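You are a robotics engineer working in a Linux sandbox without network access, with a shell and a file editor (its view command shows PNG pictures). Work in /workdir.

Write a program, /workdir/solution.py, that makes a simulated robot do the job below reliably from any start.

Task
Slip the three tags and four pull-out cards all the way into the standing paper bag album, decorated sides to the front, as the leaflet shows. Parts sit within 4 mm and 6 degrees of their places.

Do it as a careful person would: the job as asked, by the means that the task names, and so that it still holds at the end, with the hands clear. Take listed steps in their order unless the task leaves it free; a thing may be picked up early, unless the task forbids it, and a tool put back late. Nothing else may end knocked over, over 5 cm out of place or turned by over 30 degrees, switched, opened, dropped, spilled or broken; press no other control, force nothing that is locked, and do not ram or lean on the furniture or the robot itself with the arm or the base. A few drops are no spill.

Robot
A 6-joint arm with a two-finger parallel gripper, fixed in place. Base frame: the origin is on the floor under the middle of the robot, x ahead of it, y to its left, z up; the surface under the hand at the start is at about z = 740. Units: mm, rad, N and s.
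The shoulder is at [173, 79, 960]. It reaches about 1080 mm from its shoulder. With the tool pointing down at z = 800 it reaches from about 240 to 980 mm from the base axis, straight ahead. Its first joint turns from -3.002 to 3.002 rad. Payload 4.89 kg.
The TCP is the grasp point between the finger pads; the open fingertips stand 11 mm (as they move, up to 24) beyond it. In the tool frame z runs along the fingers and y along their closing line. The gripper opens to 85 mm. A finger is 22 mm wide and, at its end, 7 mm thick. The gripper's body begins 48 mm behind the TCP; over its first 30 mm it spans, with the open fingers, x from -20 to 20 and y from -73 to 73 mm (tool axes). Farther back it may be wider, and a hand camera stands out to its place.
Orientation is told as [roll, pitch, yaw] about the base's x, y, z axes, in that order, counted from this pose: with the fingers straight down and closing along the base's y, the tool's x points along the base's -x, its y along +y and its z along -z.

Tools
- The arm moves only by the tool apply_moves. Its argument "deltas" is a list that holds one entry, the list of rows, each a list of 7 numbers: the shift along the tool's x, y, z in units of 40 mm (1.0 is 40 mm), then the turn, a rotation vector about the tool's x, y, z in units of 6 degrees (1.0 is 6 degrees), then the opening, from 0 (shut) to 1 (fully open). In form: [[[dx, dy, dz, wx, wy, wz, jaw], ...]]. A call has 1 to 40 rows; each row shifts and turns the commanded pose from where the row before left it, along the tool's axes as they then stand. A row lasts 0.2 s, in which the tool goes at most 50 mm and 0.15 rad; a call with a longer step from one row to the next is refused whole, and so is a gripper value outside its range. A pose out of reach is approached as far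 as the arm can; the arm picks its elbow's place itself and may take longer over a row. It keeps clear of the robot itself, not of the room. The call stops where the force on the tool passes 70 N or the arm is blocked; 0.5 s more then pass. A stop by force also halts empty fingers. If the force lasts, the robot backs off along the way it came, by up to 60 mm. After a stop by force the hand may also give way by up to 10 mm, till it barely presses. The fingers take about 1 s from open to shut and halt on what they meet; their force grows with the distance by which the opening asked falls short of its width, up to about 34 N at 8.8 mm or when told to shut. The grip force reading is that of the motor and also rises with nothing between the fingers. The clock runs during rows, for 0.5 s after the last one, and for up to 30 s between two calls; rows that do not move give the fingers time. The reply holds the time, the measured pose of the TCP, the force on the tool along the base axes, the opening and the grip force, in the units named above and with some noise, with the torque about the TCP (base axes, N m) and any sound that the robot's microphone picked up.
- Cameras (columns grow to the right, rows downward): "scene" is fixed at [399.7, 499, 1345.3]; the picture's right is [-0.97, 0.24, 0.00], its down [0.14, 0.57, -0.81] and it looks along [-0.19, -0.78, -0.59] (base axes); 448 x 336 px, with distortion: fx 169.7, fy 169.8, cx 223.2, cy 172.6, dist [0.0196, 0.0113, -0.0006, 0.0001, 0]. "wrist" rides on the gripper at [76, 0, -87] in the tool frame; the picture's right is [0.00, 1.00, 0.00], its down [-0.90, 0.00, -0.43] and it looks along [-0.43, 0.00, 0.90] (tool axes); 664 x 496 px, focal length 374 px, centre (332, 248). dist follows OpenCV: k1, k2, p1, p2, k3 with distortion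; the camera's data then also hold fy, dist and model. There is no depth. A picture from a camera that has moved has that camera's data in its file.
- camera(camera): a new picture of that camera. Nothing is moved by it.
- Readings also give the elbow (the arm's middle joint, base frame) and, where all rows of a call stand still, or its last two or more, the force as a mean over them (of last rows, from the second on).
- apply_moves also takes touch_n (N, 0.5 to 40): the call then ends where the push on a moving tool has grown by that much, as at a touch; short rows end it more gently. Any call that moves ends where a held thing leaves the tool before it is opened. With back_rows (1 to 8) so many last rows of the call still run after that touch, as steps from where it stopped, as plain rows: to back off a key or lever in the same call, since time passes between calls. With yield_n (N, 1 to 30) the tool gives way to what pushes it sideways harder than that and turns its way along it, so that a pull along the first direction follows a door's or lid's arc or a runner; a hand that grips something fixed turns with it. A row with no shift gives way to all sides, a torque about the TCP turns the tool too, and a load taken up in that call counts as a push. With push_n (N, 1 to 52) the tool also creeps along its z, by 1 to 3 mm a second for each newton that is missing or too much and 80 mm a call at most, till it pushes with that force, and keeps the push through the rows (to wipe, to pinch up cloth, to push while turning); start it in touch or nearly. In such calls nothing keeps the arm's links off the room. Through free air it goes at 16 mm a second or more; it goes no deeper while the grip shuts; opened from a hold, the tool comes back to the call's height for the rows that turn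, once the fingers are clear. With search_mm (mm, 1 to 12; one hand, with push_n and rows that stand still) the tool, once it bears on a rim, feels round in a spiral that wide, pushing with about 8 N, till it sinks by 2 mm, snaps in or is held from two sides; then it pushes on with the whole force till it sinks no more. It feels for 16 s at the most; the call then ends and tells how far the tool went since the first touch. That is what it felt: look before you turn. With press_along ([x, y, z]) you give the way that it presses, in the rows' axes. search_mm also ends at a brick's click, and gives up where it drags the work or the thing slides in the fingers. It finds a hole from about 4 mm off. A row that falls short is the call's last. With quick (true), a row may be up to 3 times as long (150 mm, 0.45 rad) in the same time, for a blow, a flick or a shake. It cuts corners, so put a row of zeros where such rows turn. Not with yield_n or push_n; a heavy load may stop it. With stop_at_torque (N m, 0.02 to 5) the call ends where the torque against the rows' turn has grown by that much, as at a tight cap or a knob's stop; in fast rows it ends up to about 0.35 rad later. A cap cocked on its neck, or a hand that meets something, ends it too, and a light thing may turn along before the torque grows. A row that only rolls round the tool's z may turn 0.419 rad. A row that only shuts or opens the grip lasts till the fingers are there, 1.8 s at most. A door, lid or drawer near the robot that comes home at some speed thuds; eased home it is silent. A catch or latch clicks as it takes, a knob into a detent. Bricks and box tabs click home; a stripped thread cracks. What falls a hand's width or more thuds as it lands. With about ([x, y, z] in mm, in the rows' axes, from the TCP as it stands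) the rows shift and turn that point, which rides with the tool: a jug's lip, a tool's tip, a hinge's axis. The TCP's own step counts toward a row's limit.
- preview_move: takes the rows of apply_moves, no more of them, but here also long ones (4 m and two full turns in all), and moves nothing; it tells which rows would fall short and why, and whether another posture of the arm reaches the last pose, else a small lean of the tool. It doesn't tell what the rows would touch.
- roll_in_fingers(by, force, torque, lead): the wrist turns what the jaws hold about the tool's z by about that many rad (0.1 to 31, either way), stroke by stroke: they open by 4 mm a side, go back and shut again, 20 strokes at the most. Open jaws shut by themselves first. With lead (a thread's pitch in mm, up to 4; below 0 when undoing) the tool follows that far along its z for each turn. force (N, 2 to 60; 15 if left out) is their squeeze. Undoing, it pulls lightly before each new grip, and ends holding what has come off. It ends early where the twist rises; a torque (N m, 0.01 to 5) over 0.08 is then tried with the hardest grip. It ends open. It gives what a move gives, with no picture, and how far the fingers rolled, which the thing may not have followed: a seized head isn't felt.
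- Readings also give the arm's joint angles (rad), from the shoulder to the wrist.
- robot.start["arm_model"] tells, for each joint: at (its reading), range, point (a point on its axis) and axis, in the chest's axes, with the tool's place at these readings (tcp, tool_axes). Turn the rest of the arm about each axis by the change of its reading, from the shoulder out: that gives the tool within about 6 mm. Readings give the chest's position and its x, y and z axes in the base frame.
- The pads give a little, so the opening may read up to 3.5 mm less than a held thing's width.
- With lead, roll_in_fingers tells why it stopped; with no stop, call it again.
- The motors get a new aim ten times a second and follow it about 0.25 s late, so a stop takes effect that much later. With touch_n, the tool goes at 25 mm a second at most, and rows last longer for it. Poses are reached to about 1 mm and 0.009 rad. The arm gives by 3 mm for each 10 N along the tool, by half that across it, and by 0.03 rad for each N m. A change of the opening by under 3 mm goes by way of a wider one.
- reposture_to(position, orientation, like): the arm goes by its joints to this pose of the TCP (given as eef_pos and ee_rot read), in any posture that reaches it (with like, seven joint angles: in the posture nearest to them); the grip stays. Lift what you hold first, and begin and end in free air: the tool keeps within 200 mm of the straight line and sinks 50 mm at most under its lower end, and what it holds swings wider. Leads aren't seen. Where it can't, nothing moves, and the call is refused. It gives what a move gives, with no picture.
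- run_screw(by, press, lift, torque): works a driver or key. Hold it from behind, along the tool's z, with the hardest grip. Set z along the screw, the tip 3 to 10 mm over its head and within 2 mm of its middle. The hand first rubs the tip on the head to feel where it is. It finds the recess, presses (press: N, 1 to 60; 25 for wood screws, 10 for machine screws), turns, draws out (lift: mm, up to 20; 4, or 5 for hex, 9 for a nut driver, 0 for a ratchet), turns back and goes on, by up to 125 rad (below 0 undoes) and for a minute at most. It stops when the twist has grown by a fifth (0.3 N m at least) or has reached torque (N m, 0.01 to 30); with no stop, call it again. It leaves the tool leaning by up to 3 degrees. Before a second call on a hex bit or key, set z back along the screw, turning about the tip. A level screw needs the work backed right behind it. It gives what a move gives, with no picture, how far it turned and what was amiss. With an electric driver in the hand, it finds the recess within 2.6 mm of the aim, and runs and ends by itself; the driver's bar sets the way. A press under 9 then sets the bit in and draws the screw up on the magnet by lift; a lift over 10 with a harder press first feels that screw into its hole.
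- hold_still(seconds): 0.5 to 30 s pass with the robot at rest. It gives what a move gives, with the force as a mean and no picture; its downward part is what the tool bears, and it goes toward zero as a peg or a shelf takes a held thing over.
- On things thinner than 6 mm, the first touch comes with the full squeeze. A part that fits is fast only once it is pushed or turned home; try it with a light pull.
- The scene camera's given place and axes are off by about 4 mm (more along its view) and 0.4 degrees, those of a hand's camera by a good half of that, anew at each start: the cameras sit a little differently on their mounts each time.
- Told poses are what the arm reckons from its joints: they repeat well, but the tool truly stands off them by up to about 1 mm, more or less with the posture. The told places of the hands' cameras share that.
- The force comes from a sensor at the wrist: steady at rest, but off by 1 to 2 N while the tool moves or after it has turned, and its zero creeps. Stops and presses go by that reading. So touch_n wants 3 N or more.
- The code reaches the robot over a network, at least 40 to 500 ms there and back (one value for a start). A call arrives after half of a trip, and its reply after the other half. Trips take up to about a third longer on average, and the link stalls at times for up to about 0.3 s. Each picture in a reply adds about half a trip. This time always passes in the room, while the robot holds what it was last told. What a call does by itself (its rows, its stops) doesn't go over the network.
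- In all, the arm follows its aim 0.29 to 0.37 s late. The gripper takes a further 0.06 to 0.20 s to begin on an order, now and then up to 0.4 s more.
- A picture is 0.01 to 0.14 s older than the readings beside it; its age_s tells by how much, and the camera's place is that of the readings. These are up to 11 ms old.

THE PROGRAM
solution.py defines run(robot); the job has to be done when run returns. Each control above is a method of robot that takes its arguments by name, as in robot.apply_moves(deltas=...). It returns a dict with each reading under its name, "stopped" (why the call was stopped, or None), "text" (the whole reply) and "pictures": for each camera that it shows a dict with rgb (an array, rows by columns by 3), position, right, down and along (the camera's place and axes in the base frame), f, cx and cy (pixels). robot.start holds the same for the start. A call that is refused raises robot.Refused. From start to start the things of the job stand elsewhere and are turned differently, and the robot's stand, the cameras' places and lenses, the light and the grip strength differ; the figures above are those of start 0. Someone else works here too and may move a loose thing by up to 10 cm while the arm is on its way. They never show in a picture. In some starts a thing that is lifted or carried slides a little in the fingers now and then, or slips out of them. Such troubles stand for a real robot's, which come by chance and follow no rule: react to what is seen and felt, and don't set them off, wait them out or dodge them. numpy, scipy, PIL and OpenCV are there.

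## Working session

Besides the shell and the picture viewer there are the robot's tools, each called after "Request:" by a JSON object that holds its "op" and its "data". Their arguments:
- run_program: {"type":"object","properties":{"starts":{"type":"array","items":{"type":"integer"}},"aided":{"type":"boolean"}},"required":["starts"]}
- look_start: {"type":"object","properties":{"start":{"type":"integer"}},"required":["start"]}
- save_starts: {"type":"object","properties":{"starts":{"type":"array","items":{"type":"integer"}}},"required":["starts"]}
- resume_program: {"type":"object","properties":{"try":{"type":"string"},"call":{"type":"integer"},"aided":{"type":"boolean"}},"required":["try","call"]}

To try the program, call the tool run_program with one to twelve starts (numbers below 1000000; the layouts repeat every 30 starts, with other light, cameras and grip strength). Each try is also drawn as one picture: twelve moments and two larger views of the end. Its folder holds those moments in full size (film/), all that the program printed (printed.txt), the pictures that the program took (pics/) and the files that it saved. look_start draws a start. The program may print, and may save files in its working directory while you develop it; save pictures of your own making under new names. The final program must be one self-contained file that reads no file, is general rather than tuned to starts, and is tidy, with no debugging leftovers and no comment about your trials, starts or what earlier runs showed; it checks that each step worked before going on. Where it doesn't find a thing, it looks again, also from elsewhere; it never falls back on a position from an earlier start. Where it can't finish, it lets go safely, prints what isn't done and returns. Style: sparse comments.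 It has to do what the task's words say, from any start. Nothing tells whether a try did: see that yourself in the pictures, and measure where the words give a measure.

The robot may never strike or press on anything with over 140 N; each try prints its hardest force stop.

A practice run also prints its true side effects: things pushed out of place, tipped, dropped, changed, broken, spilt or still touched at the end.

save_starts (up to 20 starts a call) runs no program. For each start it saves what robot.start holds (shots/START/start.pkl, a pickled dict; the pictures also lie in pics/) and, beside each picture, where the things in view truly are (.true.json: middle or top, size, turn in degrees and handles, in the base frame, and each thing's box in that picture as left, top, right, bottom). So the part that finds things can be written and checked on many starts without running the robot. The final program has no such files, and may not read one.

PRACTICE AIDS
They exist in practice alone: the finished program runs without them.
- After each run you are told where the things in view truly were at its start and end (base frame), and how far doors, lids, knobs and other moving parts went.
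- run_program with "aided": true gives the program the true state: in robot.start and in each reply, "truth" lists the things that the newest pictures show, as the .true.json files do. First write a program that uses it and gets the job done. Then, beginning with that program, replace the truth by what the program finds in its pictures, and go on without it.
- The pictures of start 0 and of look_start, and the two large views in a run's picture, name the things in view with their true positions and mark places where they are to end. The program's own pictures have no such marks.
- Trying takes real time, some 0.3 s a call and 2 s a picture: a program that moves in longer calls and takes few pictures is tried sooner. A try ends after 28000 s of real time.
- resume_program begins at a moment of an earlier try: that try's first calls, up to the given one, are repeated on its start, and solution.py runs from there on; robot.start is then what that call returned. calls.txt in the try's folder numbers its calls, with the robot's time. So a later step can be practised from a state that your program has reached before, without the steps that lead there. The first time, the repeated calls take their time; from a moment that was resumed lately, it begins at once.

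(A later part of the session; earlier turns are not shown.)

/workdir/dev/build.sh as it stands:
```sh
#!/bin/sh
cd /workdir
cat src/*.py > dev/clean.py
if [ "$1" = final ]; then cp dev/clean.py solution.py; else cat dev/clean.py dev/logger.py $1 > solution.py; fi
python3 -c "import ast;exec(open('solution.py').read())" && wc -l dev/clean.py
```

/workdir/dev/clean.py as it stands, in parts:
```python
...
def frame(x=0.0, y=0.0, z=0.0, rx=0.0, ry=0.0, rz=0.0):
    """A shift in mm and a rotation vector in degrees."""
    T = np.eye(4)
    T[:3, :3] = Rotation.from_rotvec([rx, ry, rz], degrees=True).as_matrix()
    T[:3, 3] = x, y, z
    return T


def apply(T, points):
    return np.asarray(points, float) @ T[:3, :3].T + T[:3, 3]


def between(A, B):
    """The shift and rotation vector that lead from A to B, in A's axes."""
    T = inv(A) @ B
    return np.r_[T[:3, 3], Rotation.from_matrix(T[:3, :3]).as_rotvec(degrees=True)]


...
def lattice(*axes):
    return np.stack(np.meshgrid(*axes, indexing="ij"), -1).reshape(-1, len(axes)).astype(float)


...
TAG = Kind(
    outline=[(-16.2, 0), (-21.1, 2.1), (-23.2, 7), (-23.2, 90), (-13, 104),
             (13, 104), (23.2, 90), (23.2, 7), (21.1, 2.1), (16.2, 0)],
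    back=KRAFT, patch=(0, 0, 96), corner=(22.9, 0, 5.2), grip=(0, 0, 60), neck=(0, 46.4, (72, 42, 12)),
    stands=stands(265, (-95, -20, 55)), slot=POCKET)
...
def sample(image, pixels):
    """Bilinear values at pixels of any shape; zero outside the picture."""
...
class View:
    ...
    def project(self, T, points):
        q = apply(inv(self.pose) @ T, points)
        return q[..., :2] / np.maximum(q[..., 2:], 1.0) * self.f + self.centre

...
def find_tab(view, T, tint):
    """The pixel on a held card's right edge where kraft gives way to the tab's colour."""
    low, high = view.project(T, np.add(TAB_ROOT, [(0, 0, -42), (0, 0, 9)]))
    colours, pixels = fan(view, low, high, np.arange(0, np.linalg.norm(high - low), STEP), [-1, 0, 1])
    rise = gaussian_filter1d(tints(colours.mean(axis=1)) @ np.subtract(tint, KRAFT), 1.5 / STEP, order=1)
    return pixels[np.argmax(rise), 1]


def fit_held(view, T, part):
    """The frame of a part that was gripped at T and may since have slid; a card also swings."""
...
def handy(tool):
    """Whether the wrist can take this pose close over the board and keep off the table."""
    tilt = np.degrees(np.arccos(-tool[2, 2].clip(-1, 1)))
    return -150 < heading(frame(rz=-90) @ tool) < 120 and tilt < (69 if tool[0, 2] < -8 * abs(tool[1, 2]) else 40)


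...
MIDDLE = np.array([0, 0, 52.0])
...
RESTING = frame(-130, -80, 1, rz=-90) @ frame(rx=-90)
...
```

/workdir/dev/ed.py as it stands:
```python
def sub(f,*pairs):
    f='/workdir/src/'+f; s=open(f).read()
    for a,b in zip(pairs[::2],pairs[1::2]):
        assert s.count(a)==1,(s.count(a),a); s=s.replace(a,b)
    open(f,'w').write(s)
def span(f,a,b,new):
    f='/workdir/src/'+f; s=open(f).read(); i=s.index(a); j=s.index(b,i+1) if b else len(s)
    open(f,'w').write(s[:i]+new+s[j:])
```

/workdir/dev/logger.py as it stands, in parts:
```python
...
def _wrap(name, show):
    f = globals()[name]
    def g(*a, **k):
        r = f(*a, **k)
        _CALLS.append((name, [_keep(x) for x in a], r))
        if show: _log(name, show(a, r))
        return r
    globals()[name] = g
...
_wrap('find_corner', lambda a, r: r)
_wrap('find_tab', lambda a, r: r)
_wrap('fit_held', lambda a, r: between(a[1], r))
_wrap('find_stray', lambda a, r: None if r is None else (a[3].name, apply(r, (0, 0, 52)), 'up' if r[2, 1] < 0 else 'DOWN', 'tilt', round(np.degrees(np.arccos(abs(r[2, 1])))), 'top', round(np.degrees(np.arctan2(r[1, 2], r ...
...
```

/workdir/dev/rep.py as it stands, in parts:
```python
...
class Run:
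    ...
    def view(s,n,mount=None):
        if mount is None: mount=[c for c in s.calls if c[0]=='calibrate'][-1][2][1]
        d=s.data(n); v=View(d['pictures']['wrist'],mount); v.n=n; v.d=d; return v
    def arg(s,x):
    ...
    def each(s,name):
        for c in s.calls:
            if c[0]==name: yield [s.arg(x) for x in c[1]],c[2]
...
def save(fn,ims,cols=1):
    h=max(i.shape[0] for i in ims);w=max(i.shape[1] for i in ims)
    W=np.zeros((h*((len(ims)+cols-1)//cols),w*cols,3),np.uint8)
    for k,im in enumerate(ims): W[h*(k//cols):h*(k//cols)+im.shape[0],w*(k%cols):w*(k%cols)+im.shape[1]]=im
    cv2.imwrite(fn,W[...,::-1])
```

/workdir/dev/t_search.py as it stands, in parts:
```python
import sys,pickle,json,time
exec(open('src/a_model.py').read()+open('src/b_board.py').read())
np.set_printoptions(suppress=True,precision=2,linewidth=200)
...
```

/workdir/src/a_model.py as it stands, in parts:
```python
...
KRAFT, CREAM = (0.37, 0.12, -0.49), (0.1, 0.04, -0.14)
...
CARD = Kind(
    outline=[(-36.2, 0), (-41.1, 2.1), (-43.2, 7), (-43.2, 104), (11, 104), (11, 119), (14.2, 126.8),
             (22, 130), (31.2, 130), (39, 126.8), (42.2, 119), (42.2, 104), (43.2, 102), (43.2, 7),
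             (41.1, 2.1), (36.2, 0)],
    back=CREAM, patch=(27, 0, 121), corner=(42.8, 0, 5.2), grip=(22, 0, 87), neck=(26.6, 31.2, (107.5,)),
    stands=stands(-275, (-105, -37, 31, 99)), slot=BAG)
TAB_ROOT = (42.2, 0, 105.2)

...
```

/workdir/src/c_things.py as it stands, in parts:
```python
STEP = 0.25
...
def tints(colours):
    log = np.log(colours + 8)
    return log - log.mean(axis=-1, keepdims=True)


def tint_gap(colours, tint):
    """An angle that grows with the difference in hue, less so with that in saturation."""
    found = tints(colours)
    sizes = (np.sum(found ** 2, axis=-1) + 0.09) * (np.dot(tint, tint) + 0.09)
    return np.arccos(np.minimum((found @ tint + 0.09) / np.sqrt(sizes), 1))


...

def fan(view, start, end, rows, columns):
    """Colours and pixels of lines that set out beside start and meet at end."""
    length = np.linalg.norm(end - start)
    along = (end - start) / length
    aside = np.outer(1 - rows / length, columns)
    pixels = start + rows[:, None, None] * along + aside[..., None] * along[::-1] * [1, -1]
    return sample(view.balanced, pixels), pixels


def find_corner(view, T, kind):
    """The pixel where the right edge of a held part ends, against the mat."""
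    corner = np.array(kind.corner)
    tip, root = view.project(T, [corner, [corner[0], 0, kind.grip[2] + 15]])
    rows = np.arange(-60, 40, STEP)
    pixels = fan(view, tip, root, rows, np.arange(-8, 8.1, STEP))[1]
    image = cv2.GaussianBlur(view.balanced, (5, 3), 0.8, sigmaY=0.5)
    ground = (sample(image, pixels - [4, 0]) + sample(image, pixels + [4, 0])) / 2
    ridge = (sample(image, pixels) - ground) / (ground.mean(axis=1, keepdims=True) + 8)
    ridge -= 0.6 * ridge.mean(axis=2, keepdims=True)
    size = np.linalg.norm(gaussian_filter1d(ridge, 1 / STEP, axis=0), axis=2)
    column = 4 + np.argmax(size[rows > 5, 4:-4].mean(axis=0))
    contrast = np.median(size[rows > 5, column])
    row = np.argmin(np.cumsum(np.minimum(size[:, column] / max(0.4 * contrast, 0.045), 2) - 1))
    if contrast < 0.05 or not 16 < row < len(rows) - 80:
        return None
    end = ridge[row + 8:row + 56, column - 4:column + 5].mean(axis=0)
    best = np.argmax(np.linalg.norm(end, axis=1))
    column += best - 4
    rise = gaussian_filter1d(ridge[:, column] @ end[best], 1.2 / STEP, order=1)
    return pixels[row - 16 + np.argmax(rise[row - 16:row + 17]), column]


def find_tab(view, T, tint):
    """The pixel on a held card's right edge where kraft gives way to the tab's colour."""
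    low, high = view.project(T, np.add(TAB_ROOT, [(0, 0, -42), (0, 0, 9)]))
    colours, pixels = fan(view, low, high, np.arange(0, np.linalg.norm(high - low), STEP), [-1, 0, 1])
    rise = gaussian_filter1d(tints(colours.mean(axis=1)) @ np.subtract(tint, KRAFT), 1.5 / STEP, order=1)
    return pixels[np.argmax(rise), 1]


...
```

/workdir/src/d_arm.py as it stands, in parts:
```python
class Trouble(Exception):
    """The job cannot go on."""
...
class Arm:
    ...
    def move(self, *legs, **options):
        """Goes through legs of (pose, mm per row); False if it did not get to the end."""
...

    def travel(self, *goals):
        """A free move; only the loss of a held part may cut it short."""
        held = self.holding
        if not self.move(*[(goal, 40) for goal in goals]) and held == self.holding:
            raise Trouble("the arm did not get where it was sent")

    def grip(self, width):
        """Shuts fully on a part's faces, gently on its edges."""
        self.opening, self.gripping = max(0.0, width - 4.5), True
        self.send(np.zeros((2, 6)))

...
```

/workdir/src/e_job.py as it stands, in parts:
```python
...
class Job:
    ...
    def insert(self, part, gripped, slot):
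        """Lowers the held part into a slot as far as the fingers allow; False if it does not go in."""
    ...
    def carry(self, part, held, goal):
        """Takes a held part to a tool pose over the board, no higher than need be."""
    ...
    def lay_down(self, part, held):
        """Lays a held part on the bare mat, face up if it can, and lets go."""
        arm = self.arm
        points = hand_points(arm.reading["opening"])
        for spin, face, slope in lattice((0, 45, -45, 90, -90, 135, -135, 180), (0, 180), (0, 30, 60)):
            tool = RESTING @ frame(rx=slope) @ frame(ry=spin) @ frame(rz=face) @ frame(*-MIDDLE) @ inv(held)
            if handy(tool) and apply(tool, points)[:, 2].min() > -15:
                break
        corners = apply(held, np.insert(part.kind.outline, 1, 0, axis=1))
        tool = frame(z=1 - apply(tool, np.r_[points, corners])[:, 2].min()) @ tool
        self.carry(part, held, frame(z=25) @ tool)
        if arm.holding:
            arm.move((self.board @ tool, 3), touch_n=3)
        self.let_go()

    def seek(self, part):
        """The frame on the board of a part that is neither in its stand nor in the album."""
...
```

Request:
{"op": "run_program", "data": {"starts": [5,7,10,21,22], "aided": true}}

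```text
start 5: the program ran to its end; ended at 441 s after 265 calls; force stops 0; side effects: none; picture: runs/019_start5/film.png
truly, at the start (base frame, mm): floral pull-out middle [661.0, 205.0, 823.0], turned -90.0 degrees; fern pull-out middle [525.0, 205.0, 823.0], turned -90.0 degrees; dotted pull-out middle [729.0, 205.0, 823.0], turned -90.0 degrees; striped pull-out middle [593.0, 205.0, 823.0], turned -90.0 degrees; lace bookmark middle [533.0, -335.0, 810.0], turned -90.0 degrees; daisy bookmark middle [684.0, -335.0, 810.0], turned -90.0 degrees; button bookmark middle [609.0, -335.0, 810.0], turned -90.0 degrees; zigzag bag album middle [683.0, -70.0, 816.0], turned -90.0 degrees; pocket project board middle [630.0, -70.0, 759.0], turned -90.0 degrees
truly, at the end (base frame, mm): floral pull-out middle [685.0, 80.0, 827.0], turned -72.0 degrees; fern pull-out middle [684.0, -19.0, 827.0], turned -108.0 degrees; dotted pull-out middle [685.0, -119.0, 827.0], turned -71.0 degrees; striped pull-out middle [687.0, -218.0, 827.0], turned -108.0 degrees; lace bookmark middle [671.0, 96.0, 842.0], turned -72.0 degrees; daisy bookmark middle [684.0, 1.0, 842.0], turned -108.0 degrees; button bookmark middle [673.0, -104.0, 842.0], turned -72.0 degrees; zigzag bag album middle [683.0, -70.0, 816.0], turned -90.0 degrees; pocket project board middle [630.0, -70.0, 759.0], turned -90.0 degrees
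All tags and cards are in the album.

start 7: the program ran to its end; ended at 486 s after 264 calls; force stops 0; side effects: none; picture: runs/019_start7/film.png
truly, at the start (base frame, mm): floral pull-out middle [711.0, 155.0, 823.0], turned -90.0 degrees; fern pull-out middle [575.0, 155.0, 823.0], turned -90.0 degrees; dotted pull-out middle [779.0, 155.0, 823.0], turned -90.0 degrees; striped pull-out middle [643.0, 155.0, 823.0], turned -90.0 degrees; lace bookmark middle [583.0, -385.0, 810.0], turned -90.0 degrees; daisy bookmark middle [733.0, -385.0, 810.0], turned -90.0 degrees; button bookmark middle [659.0, -385.0, 810.0], turned -90.0 degrees; zigzag bag album middle [733.0, -120.0, 816.0], turned -90.0 degrees
truly, at the end (base frame, mm): floral pull-out middle [734.0, 28.0, 827.0], turned -72.0 degrees; fern pull-out middle [736.0, -71.0, 827.0], turned -108.0 degrees; dotted pull-out middle [734.0, -170.0, 827.0], turned -72.0 degrees; striped pull-out middle [735.0, -272.0, 827.0], turned -109.0 degrees; lace bookmark middle [722.0, 44.0, 842.0], turned -72.0 degrees; daisy bookmark middle [735.0, -51.0, 842.0], turned -108.0 degrees; button bookmark middle [721.0, -154.0, 842.0], turned -72.0 degrees; zigzag bag album middle [733.0, -121.0, 816.0], turned -90.0 degrees; pocket project board middle [680.0, -120.0, 759.0], turned -90.0 degrees
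All tags and cards are in the album.

start 10: the program ran to its end; ended at 671 s after 268 calls; force stops 0; side effects: none; picture: runs/019_start10/film.png
truly, at the start (base frame, mm): floral pull-out middle [661.0, 205.0, 823.0], turned -90.0 degrees; fern pull-out middle [525.0, 205.0, 823.0], turned -90.0 degrees; dotted pull-out middle [729.0, 205.0, 823.0], turned -90.0 degrees; striped pull-out middle [593.0, 205.0, 823.0], turned -90.0 degrees; lace bookmark middle [533.0, -335.0, 810.0], turned -90.0 degrees; daisy bookmark middle [684.0, -335.0, 810.0], turned -90.0 degrees; button bookmark middle [609.0, -335.0, 810.0], turned -90.0 degrees; zigzag bag album middle [683.0, -70.0, 816.0], turned -90.0 degrees; pocket project board middle [630.0, -70.0, 759.0], turned -90.0 degrees
truly, at the end (base frame, mm): floral pull-out middle [661.0, 205.0, 823.0], turned -90.0 degrees; fern pull-out middle [525.0, 205.0, 823.0], turned -90.0 degrees; dotted pull-out middle [729.0, 205.0, 823.0], turned -90.0 degrees; striped pull-out middle [593.0, 205.0, 823.0], turned -90.0 degrees; lace bookmark middle [550.0, 60.0, 759.0], turned -1.0 degrees; daisy bookmark middle [684.0, -335.0, 810.0], turned -90.0 degrees; button bookmark middle [609.0, -335.0, 810.0], turned -90.0 degrees; zigzag bag album middle [683.0, -70.0, 816.0], turned -90.0 degrees; pocket project board middle [630.0, -70.0, 759.0], turned -90.0 degrees
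Stopped: the lace tag cannot be picked up. Not in the album: lace tag, daisy tag, button tag, floral card, fern card, dotted card, striped card.

start 21: the program ran to its end; ended at 416 s after 244 calls; force stops 0; side effects: none; picture: runs/019_start21/film.png
truly, at the start (base frame, mm): floral pull-out middle [711.0, 155.0, 823.0], turned -90.0 degrees; fern pull-out middle [575.0, 155.0, 823.0], turned -90.0 degrees; dotted pull-out middle [779.0, 155.0, 823.0], turned -90.0 degrees; striped pull-out middle [643.0, 155.0, 823.0], turned -90.0 degrees; lace bookmark middle [583.0, -385.0, 810.0], turned -90.0 degrees; daisy bookmark middle [734.0, -385.0, 810.0], turned -90.0 degrees; button bookmark middle [659.0, -385.0, 810.0], turned -90.0 degrees; zigzag bag album middle [733.0, -120.0, 816.0], turned -90.0 degrees; pocket project board middle [680.0, -120.0, 759.0], turned -90.0 degrees
truly, at the end (base frame, mm): floral pull-out middle [735.0, 29.0, 827.0], turned -72.0 degrees; fern pull-out middle [735.0, -70.0, 827.0], turned -108.0 degrees; striped pull-out middle [707.0, 37.0, 821.0], turned -73.0 degrees; lace bookmark middle [724.0, 44.0, 842.0], turned -72.0 degrees; daisy bookmark middle [735.0, -52.0, 842.0], turned -108.0 degrees; zigzag bag album middle [733.0, -120.0, 816.0], turned -90.0 degrees; pocket project board middle [680.0, -120.0, 759.0], turned -90.0 degrees; album pocket leaflet middle [964.0, -241.0, 873.0], turned -91.0 degrees
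Stopped: the arm did not get where it was sent. Not in the album: striped card.

start 22: the program ran to its end; ended at 448 s after 273 calls; force stops 0; side effects: none; picture: runs/019_start22/film.png
truly, at the start (base frame, mm): floral pull-out middle [761.0, 155.0, 823.0], turned -90.0 degrees; fern pull-out middle [625.0, 155.0, 823.0], turned -90.0 degrees; dotted pull-out middle [829.0, 155.0, 823.0], turned -90.0 degrees; striped pull-out middle [693.0, 155.0, 823.0], turned -90.0 degrees; lace bookmark middle [633.0, -385.0, 810.0], turned -90.0 degrees; daisy bookmark middle [784.0, -385.0, 810.0], turned -90.0 degrees; button bookmark middle [709.0, -385.0, 810.0], turned -90.0 degrees
truly, at the end (base frame, mm): floral pull-out middle [786.0, 29.0, 827.0], turned -72.0 degrees; fern pull-out middle [786.0, -71.0, 827.0], turned -108.0 degrees; dotted pull-out middle [785.0, -170.0, 827.0], turned -72.0 degrees; striped pull-out middle [785.0, -270.0, 827.0], turned -108.0 degrees; lace bookmark middle [772.0, 45.0, 842.0], turned -72.0 degrees; daisy bookmark middle [784.0, -49.0, 842.0], turned -108.0 degrees; button bookmark middle [772.0, -154.0, 842.0], turned -72.0 degrees; zigzag bag album middle [783.0, -120.0, 816.0], turned -90.0 degrees; pocket project board middle [730.0, -120.0, 759.0], turned -90.0 degrees
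All tags and cards are in the album.
```

```bash
cd /workdir && python3 dev/summ.py 'runs/019_*'
```

```text
runs/019_start5 
  lace: ok FAKE(0,-16) h(0,0.1,-18) ok 
  dais: ok FAKE(0,-32) h(0,0.2,-31) T146 ok 
  butt: ok FAKE(0,-4) h(0,0.2,-5) ok 
  flor: ok FAKE(9,-12) h(8,0.2,-13) ok 
  fern: ok FAKE(3,-8) h(3,0.2,-8) ok 
  dott: ok FAKE(1,-3) h(1,0.1,-4) ok 
  stri: ok FAKE(5,-28) h(5,-0.5,-30) T144 ok
runs/019_start7 
  lace: ok FAKE(0,-12) h(0,-0.0,-15) ok 
  dais: ok FAKE(0,-18) h(0,0.8,-17) ok 
  butt: ok FAKE(0,-10) h(0,0.4,-11) ok 
  flor: ok FAKE(10,-9) h(9,0.1,-10) ok 
  fern: ok FAKE(0,-31) h(0,-0.3,-30) T147 ok 
  dott: ok FAKE(11,-20) h(11,-0.3,-24) ok 
  stri: ok FAKE(5,-14) h(5,0.2,-14) ok
runs/019_start10 
  lace: ok FAKE(0,-18) slip no #27[-152,-139 DOWN t1 a-94] got lay #34[-131,-81 DOWN t2 a0] got lay #41[-130,-81 DOWN t2 a0] got lay #48[-130,-80 DOWN t2 a0] got lay #55[-130,-80 DOWN t2 a0] got lay #62[-130,-80 DOWN t2 a0] got lay #69[-130,-79 DOWN t2 a0] got lay #76[-130,-80 DOWN t2 a0] got lay #83[-131,-80 DOWN t2 a0] got lay #90[-131,-80 DOWN t2 a0] got lay
runs/019_start21 
  lace: ok FAKE(0,-27) h(0,0.0,-34) ok 
  dais: ok FAKE(0,-23) h(0,-1.3,-40) ok 
  butt: ok FAKE(0,-5) h(0,0.0,-13) ok 
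  flor: ok FAKE(9,-22) h(9,-0.2,-25) ok 
  fern: ok FAKE(0,-21) h(1,-0.8,-24) ok 
  dott: ok FAKE(9,-12) h(9,-0.1,-16) ok 
  stri: ok FAKE(2,-3) slip SLIP290
runs/019_start22 
  lace: ok FAKE(0,-19) h(0,-0.3,-26) ok 
  dais: ok FAKE(0,-18) h(0,0.3,-17) ok 
  butt: ok FAKE(0,-32) h(0,-0.7,-12) T150 ok 
  flor: ok FAKE(8,-11) h(8,-0.8,-11) T230 h(7,-0.8,-11) ok 
  fern: ok FAKE(0,-17) h(1,-1.3,-20) ok 
  dott: ok FAKE(0,-16) h(1,-1.1,-17) ok 
  stri: ok FAKE(3,-13) h(2,-0.6,-12) ok
```

```bash
cd /workdir && python3 - <<'E'
exec(open('dev/ed.py').read())
span('d_arm.py','    def travel','    def grip','''    def travel(self, *goals):
        """A free move; only the loss of a held part may cut it short."""
        gripping = self.gripping
        if not self.move(*[(goal, 40) for goal in goals]) and gripping == self.gripping:
            raise Trouble("the arm did not get where it was sent")

''')
span('e_job.py','        for spin, face, slope in','        self.carry(part, held, frame(z=25)','''        corners = apply(held, np.insert(part.kind.outline, 1, 0, axis=1))
        for spin, face, slope in lattice((0, 45, -45, 90, -90, 135, -135, 180), (0, 180), (0, 30, 60)):
            tool = RESTING @ frame(rx=slope) @ frame(ry=spin) @ frame(rz=face) @ frame(*-MIDDLE) @ inv(held)
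            lowest = [apply(tool, p)[:, 2].min() for p in (points, corners)]
            if handy(tool) and lowest[0] > lowest[1] - 5:
                break
        tool = frame(z=1 - min(lowest)) @ tool
''')
E
dev/build.sh dev/drop.py
cat > dev/helds.py <<'E'
exec(open('/workdir/dev/rep.py').read())
E={'TAG':[],'CARD':[]}; bad=[]
for d in sorted(sum([glob.glob(a) for a in sys.argv[1:]],[])):
    r=Run(d)
    for name in (['fake'] if '019_' in d else ['fit_held']):
      for (v,T,part),res in r.each(name):
        t=[t for t in v.d['truth'] or [] if part.name.split()[0] in t['name']]
        if not t or v.d['opening']<0.8: continue
        c=np.array((0,0,52 if part.kind is TAG else 65)); F=fit_held(v,T,part)
        e=c-apply(inv(F),t[0]['centre']); E['TAG' if part.kind is TAG else 'CARD'].append(e)
        if abs(e[2])>3 or abs(e[0])>1.7: bad.append(f"{d[5:]}:{v.n} {part.name[:4]} true {between(T,F)[2]-e[2]:.0f} err {e.round(1)}")
for k in E: print(k,len(E[k]),np.median(E[k],0),np.percentile(np.abs(E[k]),90,axis=0))
print('\n'.join(bad))
E
python3 dev/helds.py 'runs/019_*' 'runs/015_*'
```

```text
1103 dev/clean.py
TAG 57 [ 0.35  0.74 -1.23] [1.4  1.16 6.74]
CARD 85 [ 0.33 -0.26 -0.59] [ 1.61  0.78 10.45]
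015_start10:15 lace true -26 err [-1.1  0.6 -4.4]
015_start10:49 flor true -25 err [ 1.   0.1 10.3]
015_start10:52 flor true -25 err [ 1.4 -0.3 10.8]
015_start10:55 flor true -25 err [ 1.2  0.3 11.9]
015_start10:58 flor true -25 err [ 1.5 -0.1 10.7]
015_start10:61 flor true -24 err [ 2.   0.2 10.7]
015_start10:64 flor true -25 err [ 1.3  0.5 10.5]
015_start10:67 flor true -28 err [ 1.9  0.  12.2]
015_start6:15 lace true -1 err [-0.9  1.  -6. ]
019_start10:15 lace true -20 err [-2.   0.9 -7. ]
019_start10:16 lace true -20 err [-1.9  1.3 -6.8]
019_start10:17 lace true -20 err [-2.   1.1 -6.8]
019_start21:15 lace true -27 err [-0.4  1.2 -6.7]
019_start21:16 lace true -27 err [-0.3  0.9 -6.4]
019_start21:29 dais true -36 err [ 0.3  0.7 -4.9]
019_start21:30 dais true -36 err [ 0.1  0.1 -4.5]
019_start21:31 dais true -35 err [-0.2  0.2 -3.8]
019_start21:87 dott true -12 err [-2.1 -0.1 -4.1]
019_start21:88 dott true -12 err [-1.6  0.2 -4.2]
019_start21:89 dott true -12 err [-1.1 -0.4 -3.8]
019_start21:90 dott true -13 err [-1.5  0.  -3.1]
019_start22:15 lace true -19 err [-1.6  0.3 -6.6]
019_start22:16 lace true -20 err [-0.3  0.3 -5.9]
019_start22:17 lace true -20 err [-1.3  0.1 -4.5]
019_start22:43 butt true -33 err [-0.5  0.9 23.4]
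019_start22:44 butt true -33 err [ 0.1  0.1 16.7]
019_start22:45 butt true -33 err [-0.3  0.7 24.6]
019_start22:59 flor true -11 err [ 0.9 -0.9  7.6]
019_start22:105 stri true -14 err [ 2.4 -0.3 12.9]
019_start22:107 stri true -14 err [ 2.3 -0.4 13.3]
019_start22:108 stri true -13 err [ 2.3 -0.4 12.2]
019_start5:45 butt true -4 err [ 1.7  1.1 -0.7]
019_start7:15 lace true -12 err [ 0.6  1.  -3. ]
019_start7:73 fern true -31 err [ 1.8 -0.   1.1]
019_start7:87 dott true -19 err [-1.5 -0.8 -4.4]
019_start7:88 dott true -19 err [-0.8  0.4 -5.1]
019_start7:89 dott true -19 err [-0.9 -0.2 -5.2]
019_start7:90 dott true -20 err [-0.5 -0.6 -4.4]
```

```bash
cd /workdir && cp src/c_things.py /tmp/c_things_old.py && python3 - <<'E'
exec(open('dev/ed.py').read())
span('c_things.py','def find_tab',None,'''def step_costs(pixels, votes):
    """For any row, what speaks against the votes turning from below zero to above it there."""
    cost = np.cumsum(np.clip(votes, -1, 1)) * STEP
    return lambda row: np.interp(row, pixels[:, 1], cost - cost.min())


def tab_costs(view, T, tint):
    """The costs of the rows where a held card's right edge may turn from kraft to the tab's colour."""
    low, high = view.project(T, np.add(TAB_ROOT, [(0, 0, -45), (0, 0, 9)]))
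    colours, pixels = fan(view, low, high, np.arange(0, np.linalg.norm(high - low), STEP), [0])
    return step_costs(pixels[:, 0], (tint_gap(colours[:, 0], KRAFT) - tint_gap(colours[:, 0], tint)) / 0.3)


def top_costs(view, T):
    """The costs of the rows where a held card's top edge may end, seen between the fingers."""
    low, high = view.project(T, np.add(TOP_LEFT, [(0, 0, -50), (0, 0, 2)]))
    pixels = np.linspace(low, high, int(np.linalg.norm(high - low) / STEP))
    left, middle, right = (sample(view.balanced, pixels[:, None] + lattice(np.arange(-2, 2.1, 0.5) + x, [0]))
                           for x in (-5, 0, 5))
    gap = tint_gap(middle, KRAFT)
    contrast = np.min([np.linalg.norm(np.log((middle + 8) / (side + 8)), axis=2) for side in (left, right)], axis=0)
    votes = np.maximum((gap - 0.3) / 0.15, np.minimum(1 - contrast / 0.15, gap / 0.3))
    return step_costs(pixels, votes.min(axis=1))


def fit_held(view, T, part):
    """The frame of a part that was gripped at T and may since have slid; a card also swings."""
    kind = part.kind
    corner = find_corner(view, T, kind)
    pivot = frame(*kind.grip) @ frame(z=15)

    def moved(slide, swing, tilt=0.0):
        return T @ pivot @ frame(0, 0.5 * tilt, 0, tilt, swing) @ frame(z=-slide) @ inv(pivot)

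    tries = lattice(np.arange(-2, 45, 0.5), np.arange(-10, 3, 0.25) if kind is CARD else [0])
    tip, root, end = view.project(np.eye(4), [apply(moved(*t), [kind.corner, TAB_ROOT, TOP_LEFT])
                                              for t in tries])[..., 1].T
    cost = np.abs(tries) @ (0.03, 0.3)
    if corner is not None:
        cost += np.minimum(np.abs(tip - corner[1]), 12)
    if kind is CARD:
        cost += 0.5 * tab_costs(view, T, part.tint)(root) + top_costs(view, T)(end)
    best = tries[np.argmin(cost)]
    if corner is None:
        return moved(*best)
    columns = [view.project(moved(*best, tilt), kind.corner)[0] for tilt in (0, 1)]
    return moved(*best, (corner[0] - columns[0]) / (columns[1] - columns[0]))
''')
sub('a_model.py','TAB_ROOT = (42.2, 0, 105.2)','TAB_ROOT, TOP_LEFT = (42.2, 0, 105.2), (-43.2, 0, 104)')
s=open('dev/logger.py').read().replace("_wrap('find_tab', lambda a, r: r)\n",""); open('dev/logger.py','w').write(s)
E
dev/build.sh dev/drop.py; python3 dev/helds.py 'runs/019_*' 'runs/015_*' | grep -v -E 'lace|dais|butt'
```

```text
1122 dev/clean.py
TAG 57 [ 0.3   0.74 -1.46] [1.41 1.14 6.94]
CARD 85 [ 0.14 -0.24 -0.89] [ 1.35  0.77 11.56]
019_start21:89 dott true -12 err [-6.5 -0.4  9.2]
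019_start22:59 flor true -11 err [ 1.4 -0.8 10.5]
019_start22:77 fern true -18 err [ 1.2 -0.8 13.1]
019_start22:92 dott true -15 err [ 0.5 -0.5  9.7]
019_start22:105 stri true -14 err [ 2.4 -0.2 13. ]
019_start22:107 stri true -14 err [ 2.  -0.4 11.4]
019_start5:59 flor true -11 err [-5.  -0.5 11.6]
019_start7:59 flor true -8 err [ 2.5 -0.7  5.6]
019_start7:73 fern true -31 err [ -0.    0.  -13.1]
019_start7:74 fern true -31 err [ -1.1  -0.5 -13.3]
019_start7:75 fern true -31 err [ -0.2  -0.1 -13.1]
019_start7:87 dott true -19 err [-0.2 -0.7 -4. ]
019_start7:88 dott true -19 err [ -1.2   0.5 -16.4]
019_start7:89 dott true -19 err [ -1.2  -0.2 -16. ]
019_start7:90 dott true -20 err [ -0.9  -0.5 -15. ]
019_start7:104 stri true -14 err [ 2.9 -0.3 10.7]
```

```bash
cd /workdir && cat > dev/heldv.py <<'E'
exec(open('/workdir/dev/rep.py').read())
ims=[]
for a in sys.argv[1:]:
    d,n=a.split(':'); r=Run('runs/'+d)
    c=[c for c in r.calls if c[0] in('fake','fit_held') and c[1][0][1]==int(n)][0]; v,T,part=[r.arg(x) for x in c[1]]
    k=2.9; im=cv2.resize((255*(v.rgb/255)**0.7).astype(np.uint8)[140:496,318:346],None,fx=k,fy=k,interpolation=cv2.INTER_CUBIC)
    for TT,col,dx in ((c[2],(0,255,0),-20),(fit_held(v,T,part),(0,255,255),20)):
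        for p in v.project(TT,[part.kind.corner,TAB_ROOT,TOP_LEFT]): cv2.circle(im,(int((p[0]-317.5)*k+dx),int((p[1]-139.5)*k)),2,col,-1)
    ims.append(np.rot90(im))
save('/tmp/m.png',ims)
E
python3 dev/heldv.py 019_start21:89 019_start22:59 019_start22:77 019_start22:105 019_start5:59 019_start7:73 019_start7:88 019_start7:104
```

```text
(no output)
```

View /tmp/m.png

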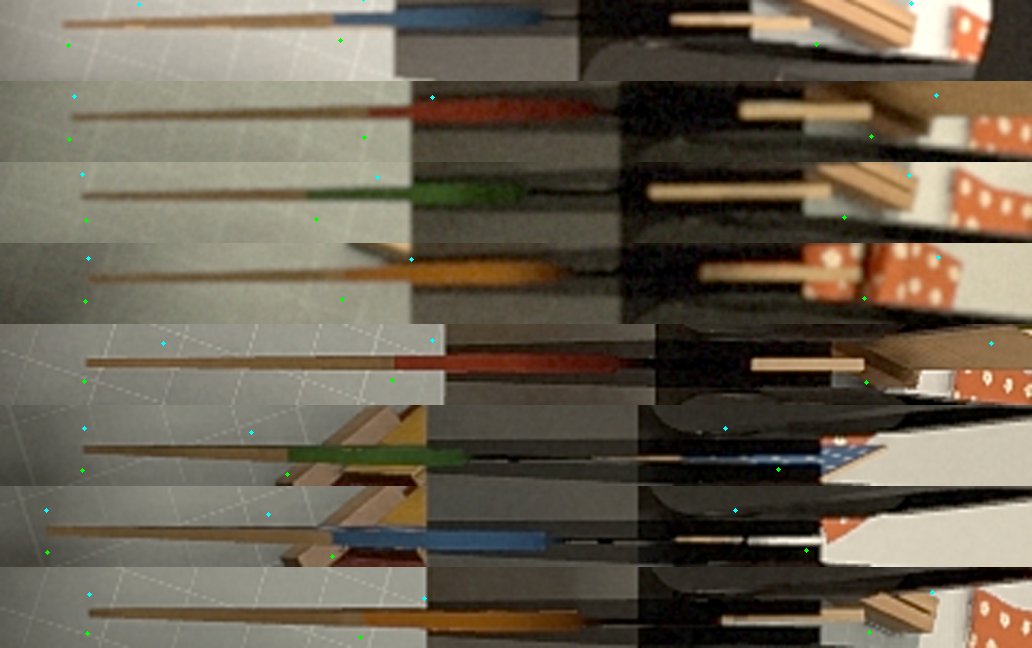

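```bash
cd /workdir && cp /tmp/c_things_old.py src/c_things.py && python3 - <<'E'
exec(open('dev/ed.py').read())
span('c_things.py','    colours, pixels = fan(view, low, high','def fit_held','''    colours, pixels = fan(view, low, high, np.arange(0, np.linalg.norm(high - low), STEP), [0])
    aside = np.arange(-7, 8)
    colours = sample(view.balanced, pixels + lattice(aside, [0]))
    chroma = (colours - colours.mean(axis=2, keepdims=True)) @ np.subtract(tint, KRAFT)
    rise = gaussian_filter1d(chroma @ np.where(np.abs(aside) < 4, 1, -0.6), 2 / STEP, order=1)
    return pixels[np.argmax(rise), 0]


''')
sub('c_things.py','''    colours, pixels = fan(view, low, high, np.arange(0, np.linalg.norm(high - low), STEP), [0])
''','''    pixels = np.linspace(low, high, int(np.linalg.norm(high - low) / STEP))[:, None]
''','''def fan(view, start, end, rows, columns):
    """Colours and pixels of lines''','''def fan(start, end, rows, columns):
    """The pixels of lines''',"    pixels = start + rows","    return start + rows","    return sample(view.balanced, pixels), pixels\n","","fan(view, tip, root, rows, np.arange(-8, 8.1, STEP))[1]","fan(tip, root, rows, np.arange(-8, 8.1, STEP))")
sub('a_model.py','TAB_ROOT, TOP_LEFT = (42.2, 0, 105.2), (-43.2, 0, 104)','TAB_ROOT = (42.2, 0, 105.2)')
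E
dev/build.sh dev/drop.py; python3 dev/helds.py 'runs/019_*' 'runs/015_*' | grep -v -E 'lace|dais|butt'
```

```text
1105 dev/clean.py
TAG 57 [ 0.35  0.74 -1.23] [1.4  1.16 6.74]
CARD 85 [ 0.42 -0.26 -0.6 ] [ 1.72  0.78 10.29]
015_start10:49 flor true -25 err [ 1.   0.1 10.1]
015_start10:52 flor true -25 err [ 1.4 -0.3 10.6]
015_start10:55 flor true -25 err [ 1.1  0.3 11.5]
015_start10:58 flor true -25 err [ 1.3 -0.1 10. ]
015_start10:61 flor true -24 err [ 1.9  0.2 10.2]
015_start10:64 flor true -25 err [ 1.3  0.5 10.3]
015_start10:67 flor true -28 err [ 2.   0.  12.5]
019_start21:58 flor true -21 err [ 3.2  0.1 16. ]
019_start21:60 flor true -21 err [ 3.4 -0.  16.3]
019_start21:87 dott true -12 err [-2.1 -0.1 -4.5]
019_start21:88 dott true -12 err [-1.7  0.2 -4.4]
019_start21:89 dott true -12 err [-1.1 -0.4 -4. ]
019_start21:90 dott true -13 err [-1.5  0.  -3.3]
019_start22:58 flor true -11 err [ 1.4 -0.8  7. ]
019_start22:60 flor true -10 err [ 1.  -0.5  6.9]
019_start22:105 stri true -14 err [ 2.4 -0.3 13.1]
019_start22:106 stri true -13 err [ 1.9 -0.4 12.3]
019_start22:108 stri true -13 err [ 2.3 -0.4 12.2]
019_start7:73 fern true -31 err [ 1.8 -0.   0.6]
019_start7:87 dott true -19 err [-1.5 -0.8 -4.6]
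019_start7:88 dott true -19 err [-0.8  0.4 -5.3]
019_start7:89 dott true -19 err [-0.9 -0.2 -5.5]
019_start7:90 dott true -20 err [-0.5 -0.6 -4.5]
```

```bash
cd /workdir && cat > /tmp/a.py <<'E'
exec(open('/workdir/dev/rep.py').read())
for a in '019_start7:88 019_start21:58 019_start22:105 015_start10:49'.split():
    d,n=a.split(':'); r=Run('runs/'+d)
    c=[c for c in r.calls if c[0] in('fake','fit_held') and c[1][0][1]==int(n)][0]; v,T,part=[r.arg(x) for x in c[1]]
    p=v.project(c[2],TAB_ROOT); F=fit_held(v,T,part)
    print(a,'true',p,'found',find_tab(v,T,part.tint),'fit',v.project(F,TAB_ROOT),'corner',v.project(c[2],CARD.corner),find_corner(v,T,CARD))
    print(sample(v.balanced,p+lattice([0],np.arange(-24,37,4))).T.astype(int))
E
python3 /tmp/a.py
```

```text
019_start7:88 true [328.1  254.27] found [328.21 253.71] fit [328.57 253.79] corner [329.51 155.97] [330.02 155.66]
[[67 66 65 68 71 72 40 18 19 19 19 19 20 21 22 23]
 [48 48 47 49 51 54 40 33 34 32 34 35 35 35 39 43]
 [26 25 24 26 29 32 43 50 54 50 51 57 55 56 60 68]]
019_start21:58 true [338.03 243.98] found [338.59 275.21] fit [338.57 275.2 ] corner [336.56 159.27] [336.83 160.21]
[[ 95  99 100 101  98  99 107  88  99  96  95  99 105 113 114 120]
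 [ 67  68  69  70  68  68  70  25  32  28  26  29  32  36  34  38]
 [ 40  42  37  39  36  38  44  10  16  12  11  14  15  17  19  23]]
019_start22:105 true [332.7  257.52] found [332.49 281.38] fit [333.33 281.36] corner [332.12 168.92] [333.04 170.16]
[[74 75 75 81 79 87 84 86 92 94 94 94 87 88 88 93]
 [64 66 63 70 69 75 68 61 65 66 64 65 51 47 48 53]
 [51 51 47 56 53 58 54 44 46 47 45 45 22 14 13 17]]
015_start10:49 true [337.15 268.15] found [336.48 267.25] fit [337.14 267.55] corner [335.91 172.96] [335.92 172.95]
[[97 97 98 92 85 82 70 69 72 75 74 69 69 68 65 56]
 [89 87 82 72 62 55 31 23 23 24 26 21 21 21 20 17]
 [81 78 79 69 58 52 25 14 14 14 14 10 12 12 10  9]]
```

```bash
cd /workdir && python3 - <<'E'
exec(open('dev/ed.py').read())
span('c_things.py','def find_tab',None,'''def tab_slide(view, T, tint):
    """How far a card has slid, by where the top of its tab vanishes between the pads."""
    slides = np.arange(-6, 42, 0.1)
    pixels = view.project(T, TAB_TOP - lattice([0], [0], slides))
    colours = sample(view.balanced, pixels[:, None] + lattice(np.arange(-3, 4), [0]))
    chroma = np.sum(tints(colours) @ tint * (tint_gap(colours, tint) < 0.7), axis=1)
    return slides[np.argmin(np.cumsum(np.clip(chroma / np.percentile(chroma, 90) - 0.45, -0.2, 0.5)))]


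def fit_held(view, T, part):
    """The frame of a part that was gripped at T and may since have slid; a card also swings."""
    kind = part.kind
    corner = find_corner(view, T, kind)
    spread = np.array([0.2, 0.6, 12, 0.4, 0, 0])
    if kind is CARD:
        T, spread = T @ frame(z=-tab_slide(view, T, part.tint)), np.array([0.2, 0.6, 0, 0.4, 5, 0])
    if corner is None:
        return T
    pivot = frame(*kind.grip) @ frame(z=20)

    def moved(c):
        return T @ pivot @ frame(*c * spread) @ inv(pivot)

    return moved(least_squares(lambda c: np.r_[c, (view.project(moved(c), kind.corner) - corner) / (0.2, 0.5)],
                               np.zeros(6)).x)
''')
sub('a_model.py','TAB_ROOT = (42.2, 0, 105.2)','TAB_TOP = (33, 0, 130)')
E
dev/build.sh dev/drop.py; python3 dev/helds.py 'runs/019_*' 'runs/015_*' | grep -v -E 'lace|dais|butt'
```

```text
1099 dev/clean.py
TAG 57 [ 0.35  0.74 -1.23] [1.4  1.16 6.74]
CARD 85 [ 0.41 -0.27  0.33] [1.47 0.78 2.14]
015_start0:48 flor true -0 err [ 1.5 -0.1  4.3]
015_start13:48 flor true -1 err [ 1.5 -0.4  4.3]
015_start18:49 flor true -0 err [0.5 0.6 3.2]
015_start21:48 flor true 0 err [1.6 0.3 5.3]
015_start6:49 flor true -1 err [1.2 0.  4.5]
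019_start5:88 dott true -3 err [ 1.9 -0.2  2.8]
019_start7:73 fern true -31 err [ 1.8 -0.   0.7]
```

```bash
cd /workdir && sed -i 's/slides = np.arange(-6, 42, 0.1)/slides = np.arange(0, 42, 0.1)/' src/c_things.py && dev/build.sh dev/drop.py; python3 dev/helds.py 'runs/019_*' 'runs/015_*' | grep -v -E 'lace|dais|butt'
```

```text
1099 dev/clean.py
TAG 57 [ 0.35  0.74 -1.23] [1.4  1.16 6.74]
CARD 85 [ 0.35 -0.27  0.23] [1.27 0.78 1.45]
019_start5:88 dott true -3 err [ 1.9 -0.2  2.8]
019_start7:73 fern true -31 err [ 1.8 -0.   0.6]
```

Request:
{"op": "run_program", "data": {"starts": [1,2,3,4,7], "aided": true}}

```text
start 1: the program ran to its end; ended at 790 s after 354 calls; force stops 0; side effects: none; picture: runs/020_start1/film.png
truly, at the start (base frame, mm): floral pull-out middle [661.0, 205.0, 823.0], turned -90.0 degrees; fern pull-out middle [525.0, 205.0, 823.0], turned -90.0 degrees; dotted pull-out middle [729.0, 205.0, 823.0], turned -90.0 degrees; striped pull-out middle [593.0, 205.0, 823.0], turned -90.0 degrees; lace bookmark middle [533.0, -335.0, 810.0], turned -90.0 degrees; daisy bookmark middle [683.0, -335.0, 810.0], turned -90.0 degrees; button bookmark middle [609.0, -335.0, 810.0], turned -90.0 degrees; zigzag bag album middle [683.0, -70.0, 816.0], turned -90.0 degrees; cloth middle [624.0, 433.0, 746.0], its own corners [[486.0, 535.0, 743.0], [485.0, 328.0, 745.0], [775.0, 353.0, 741.0], [762.0, 491.0, 741.0]], 59% lying open; pocket project board middle [630.0, -70.0, 759.0], turned -90.0 degrees
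truly, at the end (base frame, mm): floral pull-out middle [686.0, 79.0, 827.0], turned -72.0 degrees; fern pull-out middle [685.0, -22.0, 827.0], turned -108.0 degrees; dotted pull-out middle [686.0, -121.0, 827.0], turned -72.0 degrees; striped pull-out middle [684.0, -221.0, 827.0], turned -109.0 degrees; lace bookmark middle [672.0, 96.0, 842.0], turned -72.0 degrees; daisy bookmark middle [686.0, 0.0, 842.0], turned -108.0 degrees; button bookmark middle [672.0, -104.0, 842.0], turned -72.0 degrees; zigzag bag album middle [683.0, -70.0, 816.0], turned -90.0 degrees; pocket project board middle [630.0, -70.0, 759.0], turned -90.0 degrees
All tags and cards are in the album.

start 2: the program ran to its end; ended at 399 s after 233 calls; force stops 0; side effects: none; picture: runs/020_start2/film.png
truly, at the start (base frame, mm): floral pull-out middle [711.0, 155.0, 823.0], turned -90.0 degrees; fern pull-out middle [575.0, 155.0, 823.0], turned -90.0 degrees; dotted pull-out middle [779.0, 155.0, 823.0], turned -90.0 degrees; striped pull-out middle [643.0, 155.0, 823.0], turned -90.0 degrees; lace bookmark middle [583.0, -385.0, 810.0], turned -90.0 degrees; daisy bookmark middle [734.0, -385.0, 810.0], turned -90.0 degrees; button bookmark middle [659.0, -385.0, 810.0], turned -90.0 degrees; zigzag bag album middle [733.0, -120.0, 816.0], turned -90.0 degrees; pocket project board middle [680.0, -120.0, 759.0], turned -90.0 degrees
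truly, at the end (base frame, mm): floral pull-out middle [735.0, 29.0, 827.0], turned -71.0 degrees; fern pull-out middle [734.0, -71.0, 827.0], turned -108.0 degrees; dotted pull-out middle [735.0, -171.0, 827.0], turned -72.0 degrees; striped pull-out middle [734.0, -270.0, 827.0], turned -108.0 degrees; lace bookmark middle [722.0, 46.0, 842.0], turned -72.0 degrees; daisy bookmark middle [735.0, -49.0, 842.0], turned -108.0 degrees; button bookmark middle [723.0, -153.0, 842.0], turned -72.0 degrees; zigzag bag album middle [733.0, -120.0, 816.0], turned -90.0 degrees; pocket project board middle [680.0, -120.0, 759.0], turned -90.0 degrees
All tags and cards are in the album.

start 3: the program ran to its end; ended at 966 s after 417 calls; force stops 0; side effects: none; picture: runs/020_start3/film.png
truly, at the start (base frame, mm): floral pull-out middle [661.0, 205.0, 823.0], turned -90.0 degrees; fern pull-out middle [525.0, 205.0, 823.0], turned -90.0 degrees; dotted pull-out middle [729.0, 205.0, 823.0], turned -90.0 degrees; striped pull-out middle [593.0, 205.0, 823.0], turned -90.0 degrees; lace bookmark middle [533.0, -335.0, 810.0], turned -90.0 degrees; daisy bookmark middle [684.0, -335.0, 810.0], turned -90.0 degrees; button bookmark middle [609.0, -335.0, 810.0], turned -90.0 degrees; zigzag bag album middle [683.0, -70.0, 816.0], turned -90.0 degrees; pocket project board middle [630.0, -70.0, 759.0], turned -90.0 degrees; album pocket leaflet middle [913.0, -101.0, 873.0], turned -89.0 degrees
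truly, at the end (base frame, mm): floral pull-out middle [661.0, 205.0, 823.0], turned -90.0 degrees; fern pull-out middle [525.0, 205.0, 823.0], turned -90.0 degrees; dotted pull-out middle [729.0, 205.0, 823.0], turned -90.0 degrees; striped pull-out middle [593.0, 205.0, 823.0], turned -90.0 degrees; lace bookmark middle [673.0, 96.0, 842.0], turned -72.0 degrees; daisy bookmark middle [685.0, 1.0, 842.0], turned -108.0 degrees; button bookmark middle [573.0, -308.0, 771.0], turned -156.0 degrees; zigzag bag album middle [683.0, -70.0, 816.0], turned -90.0 degrees; pocket project board middle [630.0, -70.0, 759.0], turned -90.0 degrees
Stopped: the button tag cannot be picked up. Not in the album: button tag, floral card, fern card, dotted card, striped card.

start 4: the program ran to its end; ended at 1008 s after 468 calls; force stops 0; side effects: none; picture: runs/020_start4/film.png
truly, at the start (base frame, mm): floral pull-out middle [761.0, 155.0, 823.0], turned -90.0 degrees; fern pull-out middle [625.0, 155.0, 823.0], turned -90.0 degrees; dotted pull-out middle [829.0, 155.0, 823.0], turned -90.0 degrees; striped pull-out middle [693.0, 155.0, 823.0], turned -90.0 degrees; lace bookmark middle [633.0, -385.0, 810.0], turned -90.0 degrees; daisy bookmark middle [784.0, -385.0, 810.0], turned -90.0 degrees; button bookmark middle [709.0, -385.0, 810.0], turned -90.0 degrees
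truly, at the end (base frame, mm): floral pull-out middle [786.0, 28.0, 827.0], turned -72.0 degrees; fern pull-out middle [786.0, -70.0, 827.0], turned -108.0 degrees; dotted pull-out middle [786.0, -169.0, 827.0], turned -71.0 degrees; striped pull-out middle [785.0, -270.0, 827.0], turned -109.0 degrees; lace bookmark middle [772.0, 46.0, 842.0], turned -72.0 degrees; daisy bookmark middle [785.0, -51.0, 842.0], turned -108.0 degrees; button bookmark middle [772.0, -154.0, 842.0], turned -72.0 degrees; zigzag bag album middle [783.0, -120.0, 816.0], turned -90.0 degrees; pocket project board middle [730.0, -120.0, 759.0], turned -90.0 degrees
All tags and cards are in the album.

start 7: the program ran to its end; ended at 447 s after 233 calls; force stops 0; side effects: none; picture: runs/020_start7/film.png
truly, at the start (base frame, mm): floral pull-out middle [711.0, 155.0, 823.0], turned -90.0 degrees; fern pull-out middle [575.0, 155.0, 823.0], turned -90.0 degrees; dotted pull-out middle [779.0, 155.0, 823.0], turned -90.0 degrees; striped pull-out middle [643.0, 155.0, 823.0], turned -90.0 degrees; lace bookmark middle [583.0, -385.0, 810.0], turned -90.0 degrees; daisy bookmark middle [733.0, -385.0, 810.0], turned -90.0 degrees; button bookmark middle [659.0, -385.0, 810.0], turned -90.0 degrees; zigzag bag album middle [733.0, -120.0, 816.0], turned -90.0 degrees
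truly, at the end (base frame, mm): floral pull-out middle [735.0, 28.0, 827.0], turned -72.0 degrees; fern pull-out middle [734.0, -71.0, 827.0], turned -108.0 degrees; dotted pull-out middle [736.0, -170.0, 827.0], turned -72.0 degrees; striped pull-out middle [736.0, -269.0, 827.0], turned -108.0 degrees; lace bookmark middle [723.0, 46.0, 842.0], turned -72.0 degrees; daisy bookmark middle [735.0, -49.0, 842.0], turned -108.0 degrees; button bookmark middle [722.0, -154.0, 842.0], turned -72.0 degrees; zigzag bag album middle [733.0, -119.0, 816.0], turned -90.0 degrees; pocket project board middle [680.0, -120.0, 759.0], turned -90.0 degrees
All tags and cards are in the album.
```

```bash
cd /workdir && python3 dev/summ.py 'runs/020_*' | sed -E 's/#[0-9]+\[-1[0-4][0-9],-[78][0-9] (up|DOWN) t[0-3] a-?[0-3]\]/R\1/g'
```

```text
runs/020_start1 
  lace: ok DROP(-91,-80) SLIP259 slip no #24[-32,-106 DOWN t1 a-24] got lay RDOWN got lay T70 #38[-96,-81 up t3 a-1] got e1 ok 
  dais: ok DROP(150,-80) SLIP261 slip no #60[173,-17 up t10 a84] got lay Rup got e-0 ok 
  butt: ok DROP(262,-24) h(0,0.2,-2) ok 
  flor: ok DROP(-186,24) h(-0,0.2,0) ok 
  fern: ok DROP(-64,-26) h(1,0.1,-0) ok 
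  dott: ok DROP(54,-25) h(0,0.1,-0) ok 
  stri: ok DROP(-210,-58) h(-0,0.2,0) ok
runs/020_start2 
  lace: ok DROP(-159,23) h(0,-1.0,-5) ok 
  dais: ok DROP(-60,-33) h(-0,-0.2,1) ok 
  butt: ok DROP(174,-78) h(-0,-0.1,0) ok 
  flor: ok DROP(-243,29) h(-0,-0.1,0) ok 
  fern: ok DROP(-146,-80) h(-0,-0.1,0) ok 
  dott: ok DROP(-219,9) h(0,-0.1,-0) ok 
  stri: ok DROP(98,-80) h(-0,-0.1,0) ok
runs/020_start3 
  lace: ok DROP(-155,9) slip no #24[-158,-44 DOWN t1 a-66] got lay RDOWN got lay T70 #38[-97,-80 up t4 a0] got e1 ok 
  dais: ok DROP(95,-80) slip no #60[96,-28 up t2 a90] got lay Rup got e-0 ok 
  butt: ok DROP(177,-75) slip no #89[235,-51 up t19 a23] T42 MISS #96[235,-51 up t19 a23] T42 MISS #103[235,-52 up t19 a22] MISS #110[236,-54 up t18 a22] MISS #117[237,-55 up t18 a22] T42 MISS #124[237,-55 up t18 a22] T42 MISS #131[237,-55 up t18 a22] MISS #138[238,-56 up t17 a22] MISS #145[238,-57 up t17 a22] T41 MISS #152[238,-57 up t17 a22] T41 MISS
runs/020_start4 
  lace: ok DROP(47,-80) SLIP258 slip no #24[22,-101 DOWN t1 a-106] got lay RDOWN got lay T70 #38[-98,-80 up t2 a-1] got e2 ok 
  dais: ok DROP(248,29) SLIP263 slip no #60[271,0 DOWN t52 a-16] got lay T62 #67[-121,-74 up t3 a-90] MISS #74[-63,-101 up t2 a-90] got lay Rup got e-0 ok 
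  butt: ok DROP(210,-55) slip no #103[210,-107 DOWN t2 a-90] got lay RDOWN got lay T71 Rup got e1 ok 
  flor: ok DROP(-149,21) h(-1,-0.3,0) ok 
  fern: ok DROP(-59,-51) h(1,-0.3,-0) ok 
  dott: ok DROP(42,-40) h(0,-0.3,-0) ok 
  stri: ok DROP(-179,-74) h(-1,-0.4,0) ok
runs/020_start7 
  lace: ok DROP(-40,-80) h(0,-0.7,-5) ok 
  dais: ok DROP(-75,1) h(-0,0.1,1) ok 
  butt: ok DROP(47,0) h(0,0.2,-2) ok 
  flor: ok DROP(-212,27) h(-0,0.3,0) ok 
  fern: ok DROP(-128,-80) h(-0,0.3,0) ok 
  dott: ok DROP(79,26) h(0,0.3,-0) ok 
  stri: ok DROP(-113,-80) h(-0,0.3,0) ok
```

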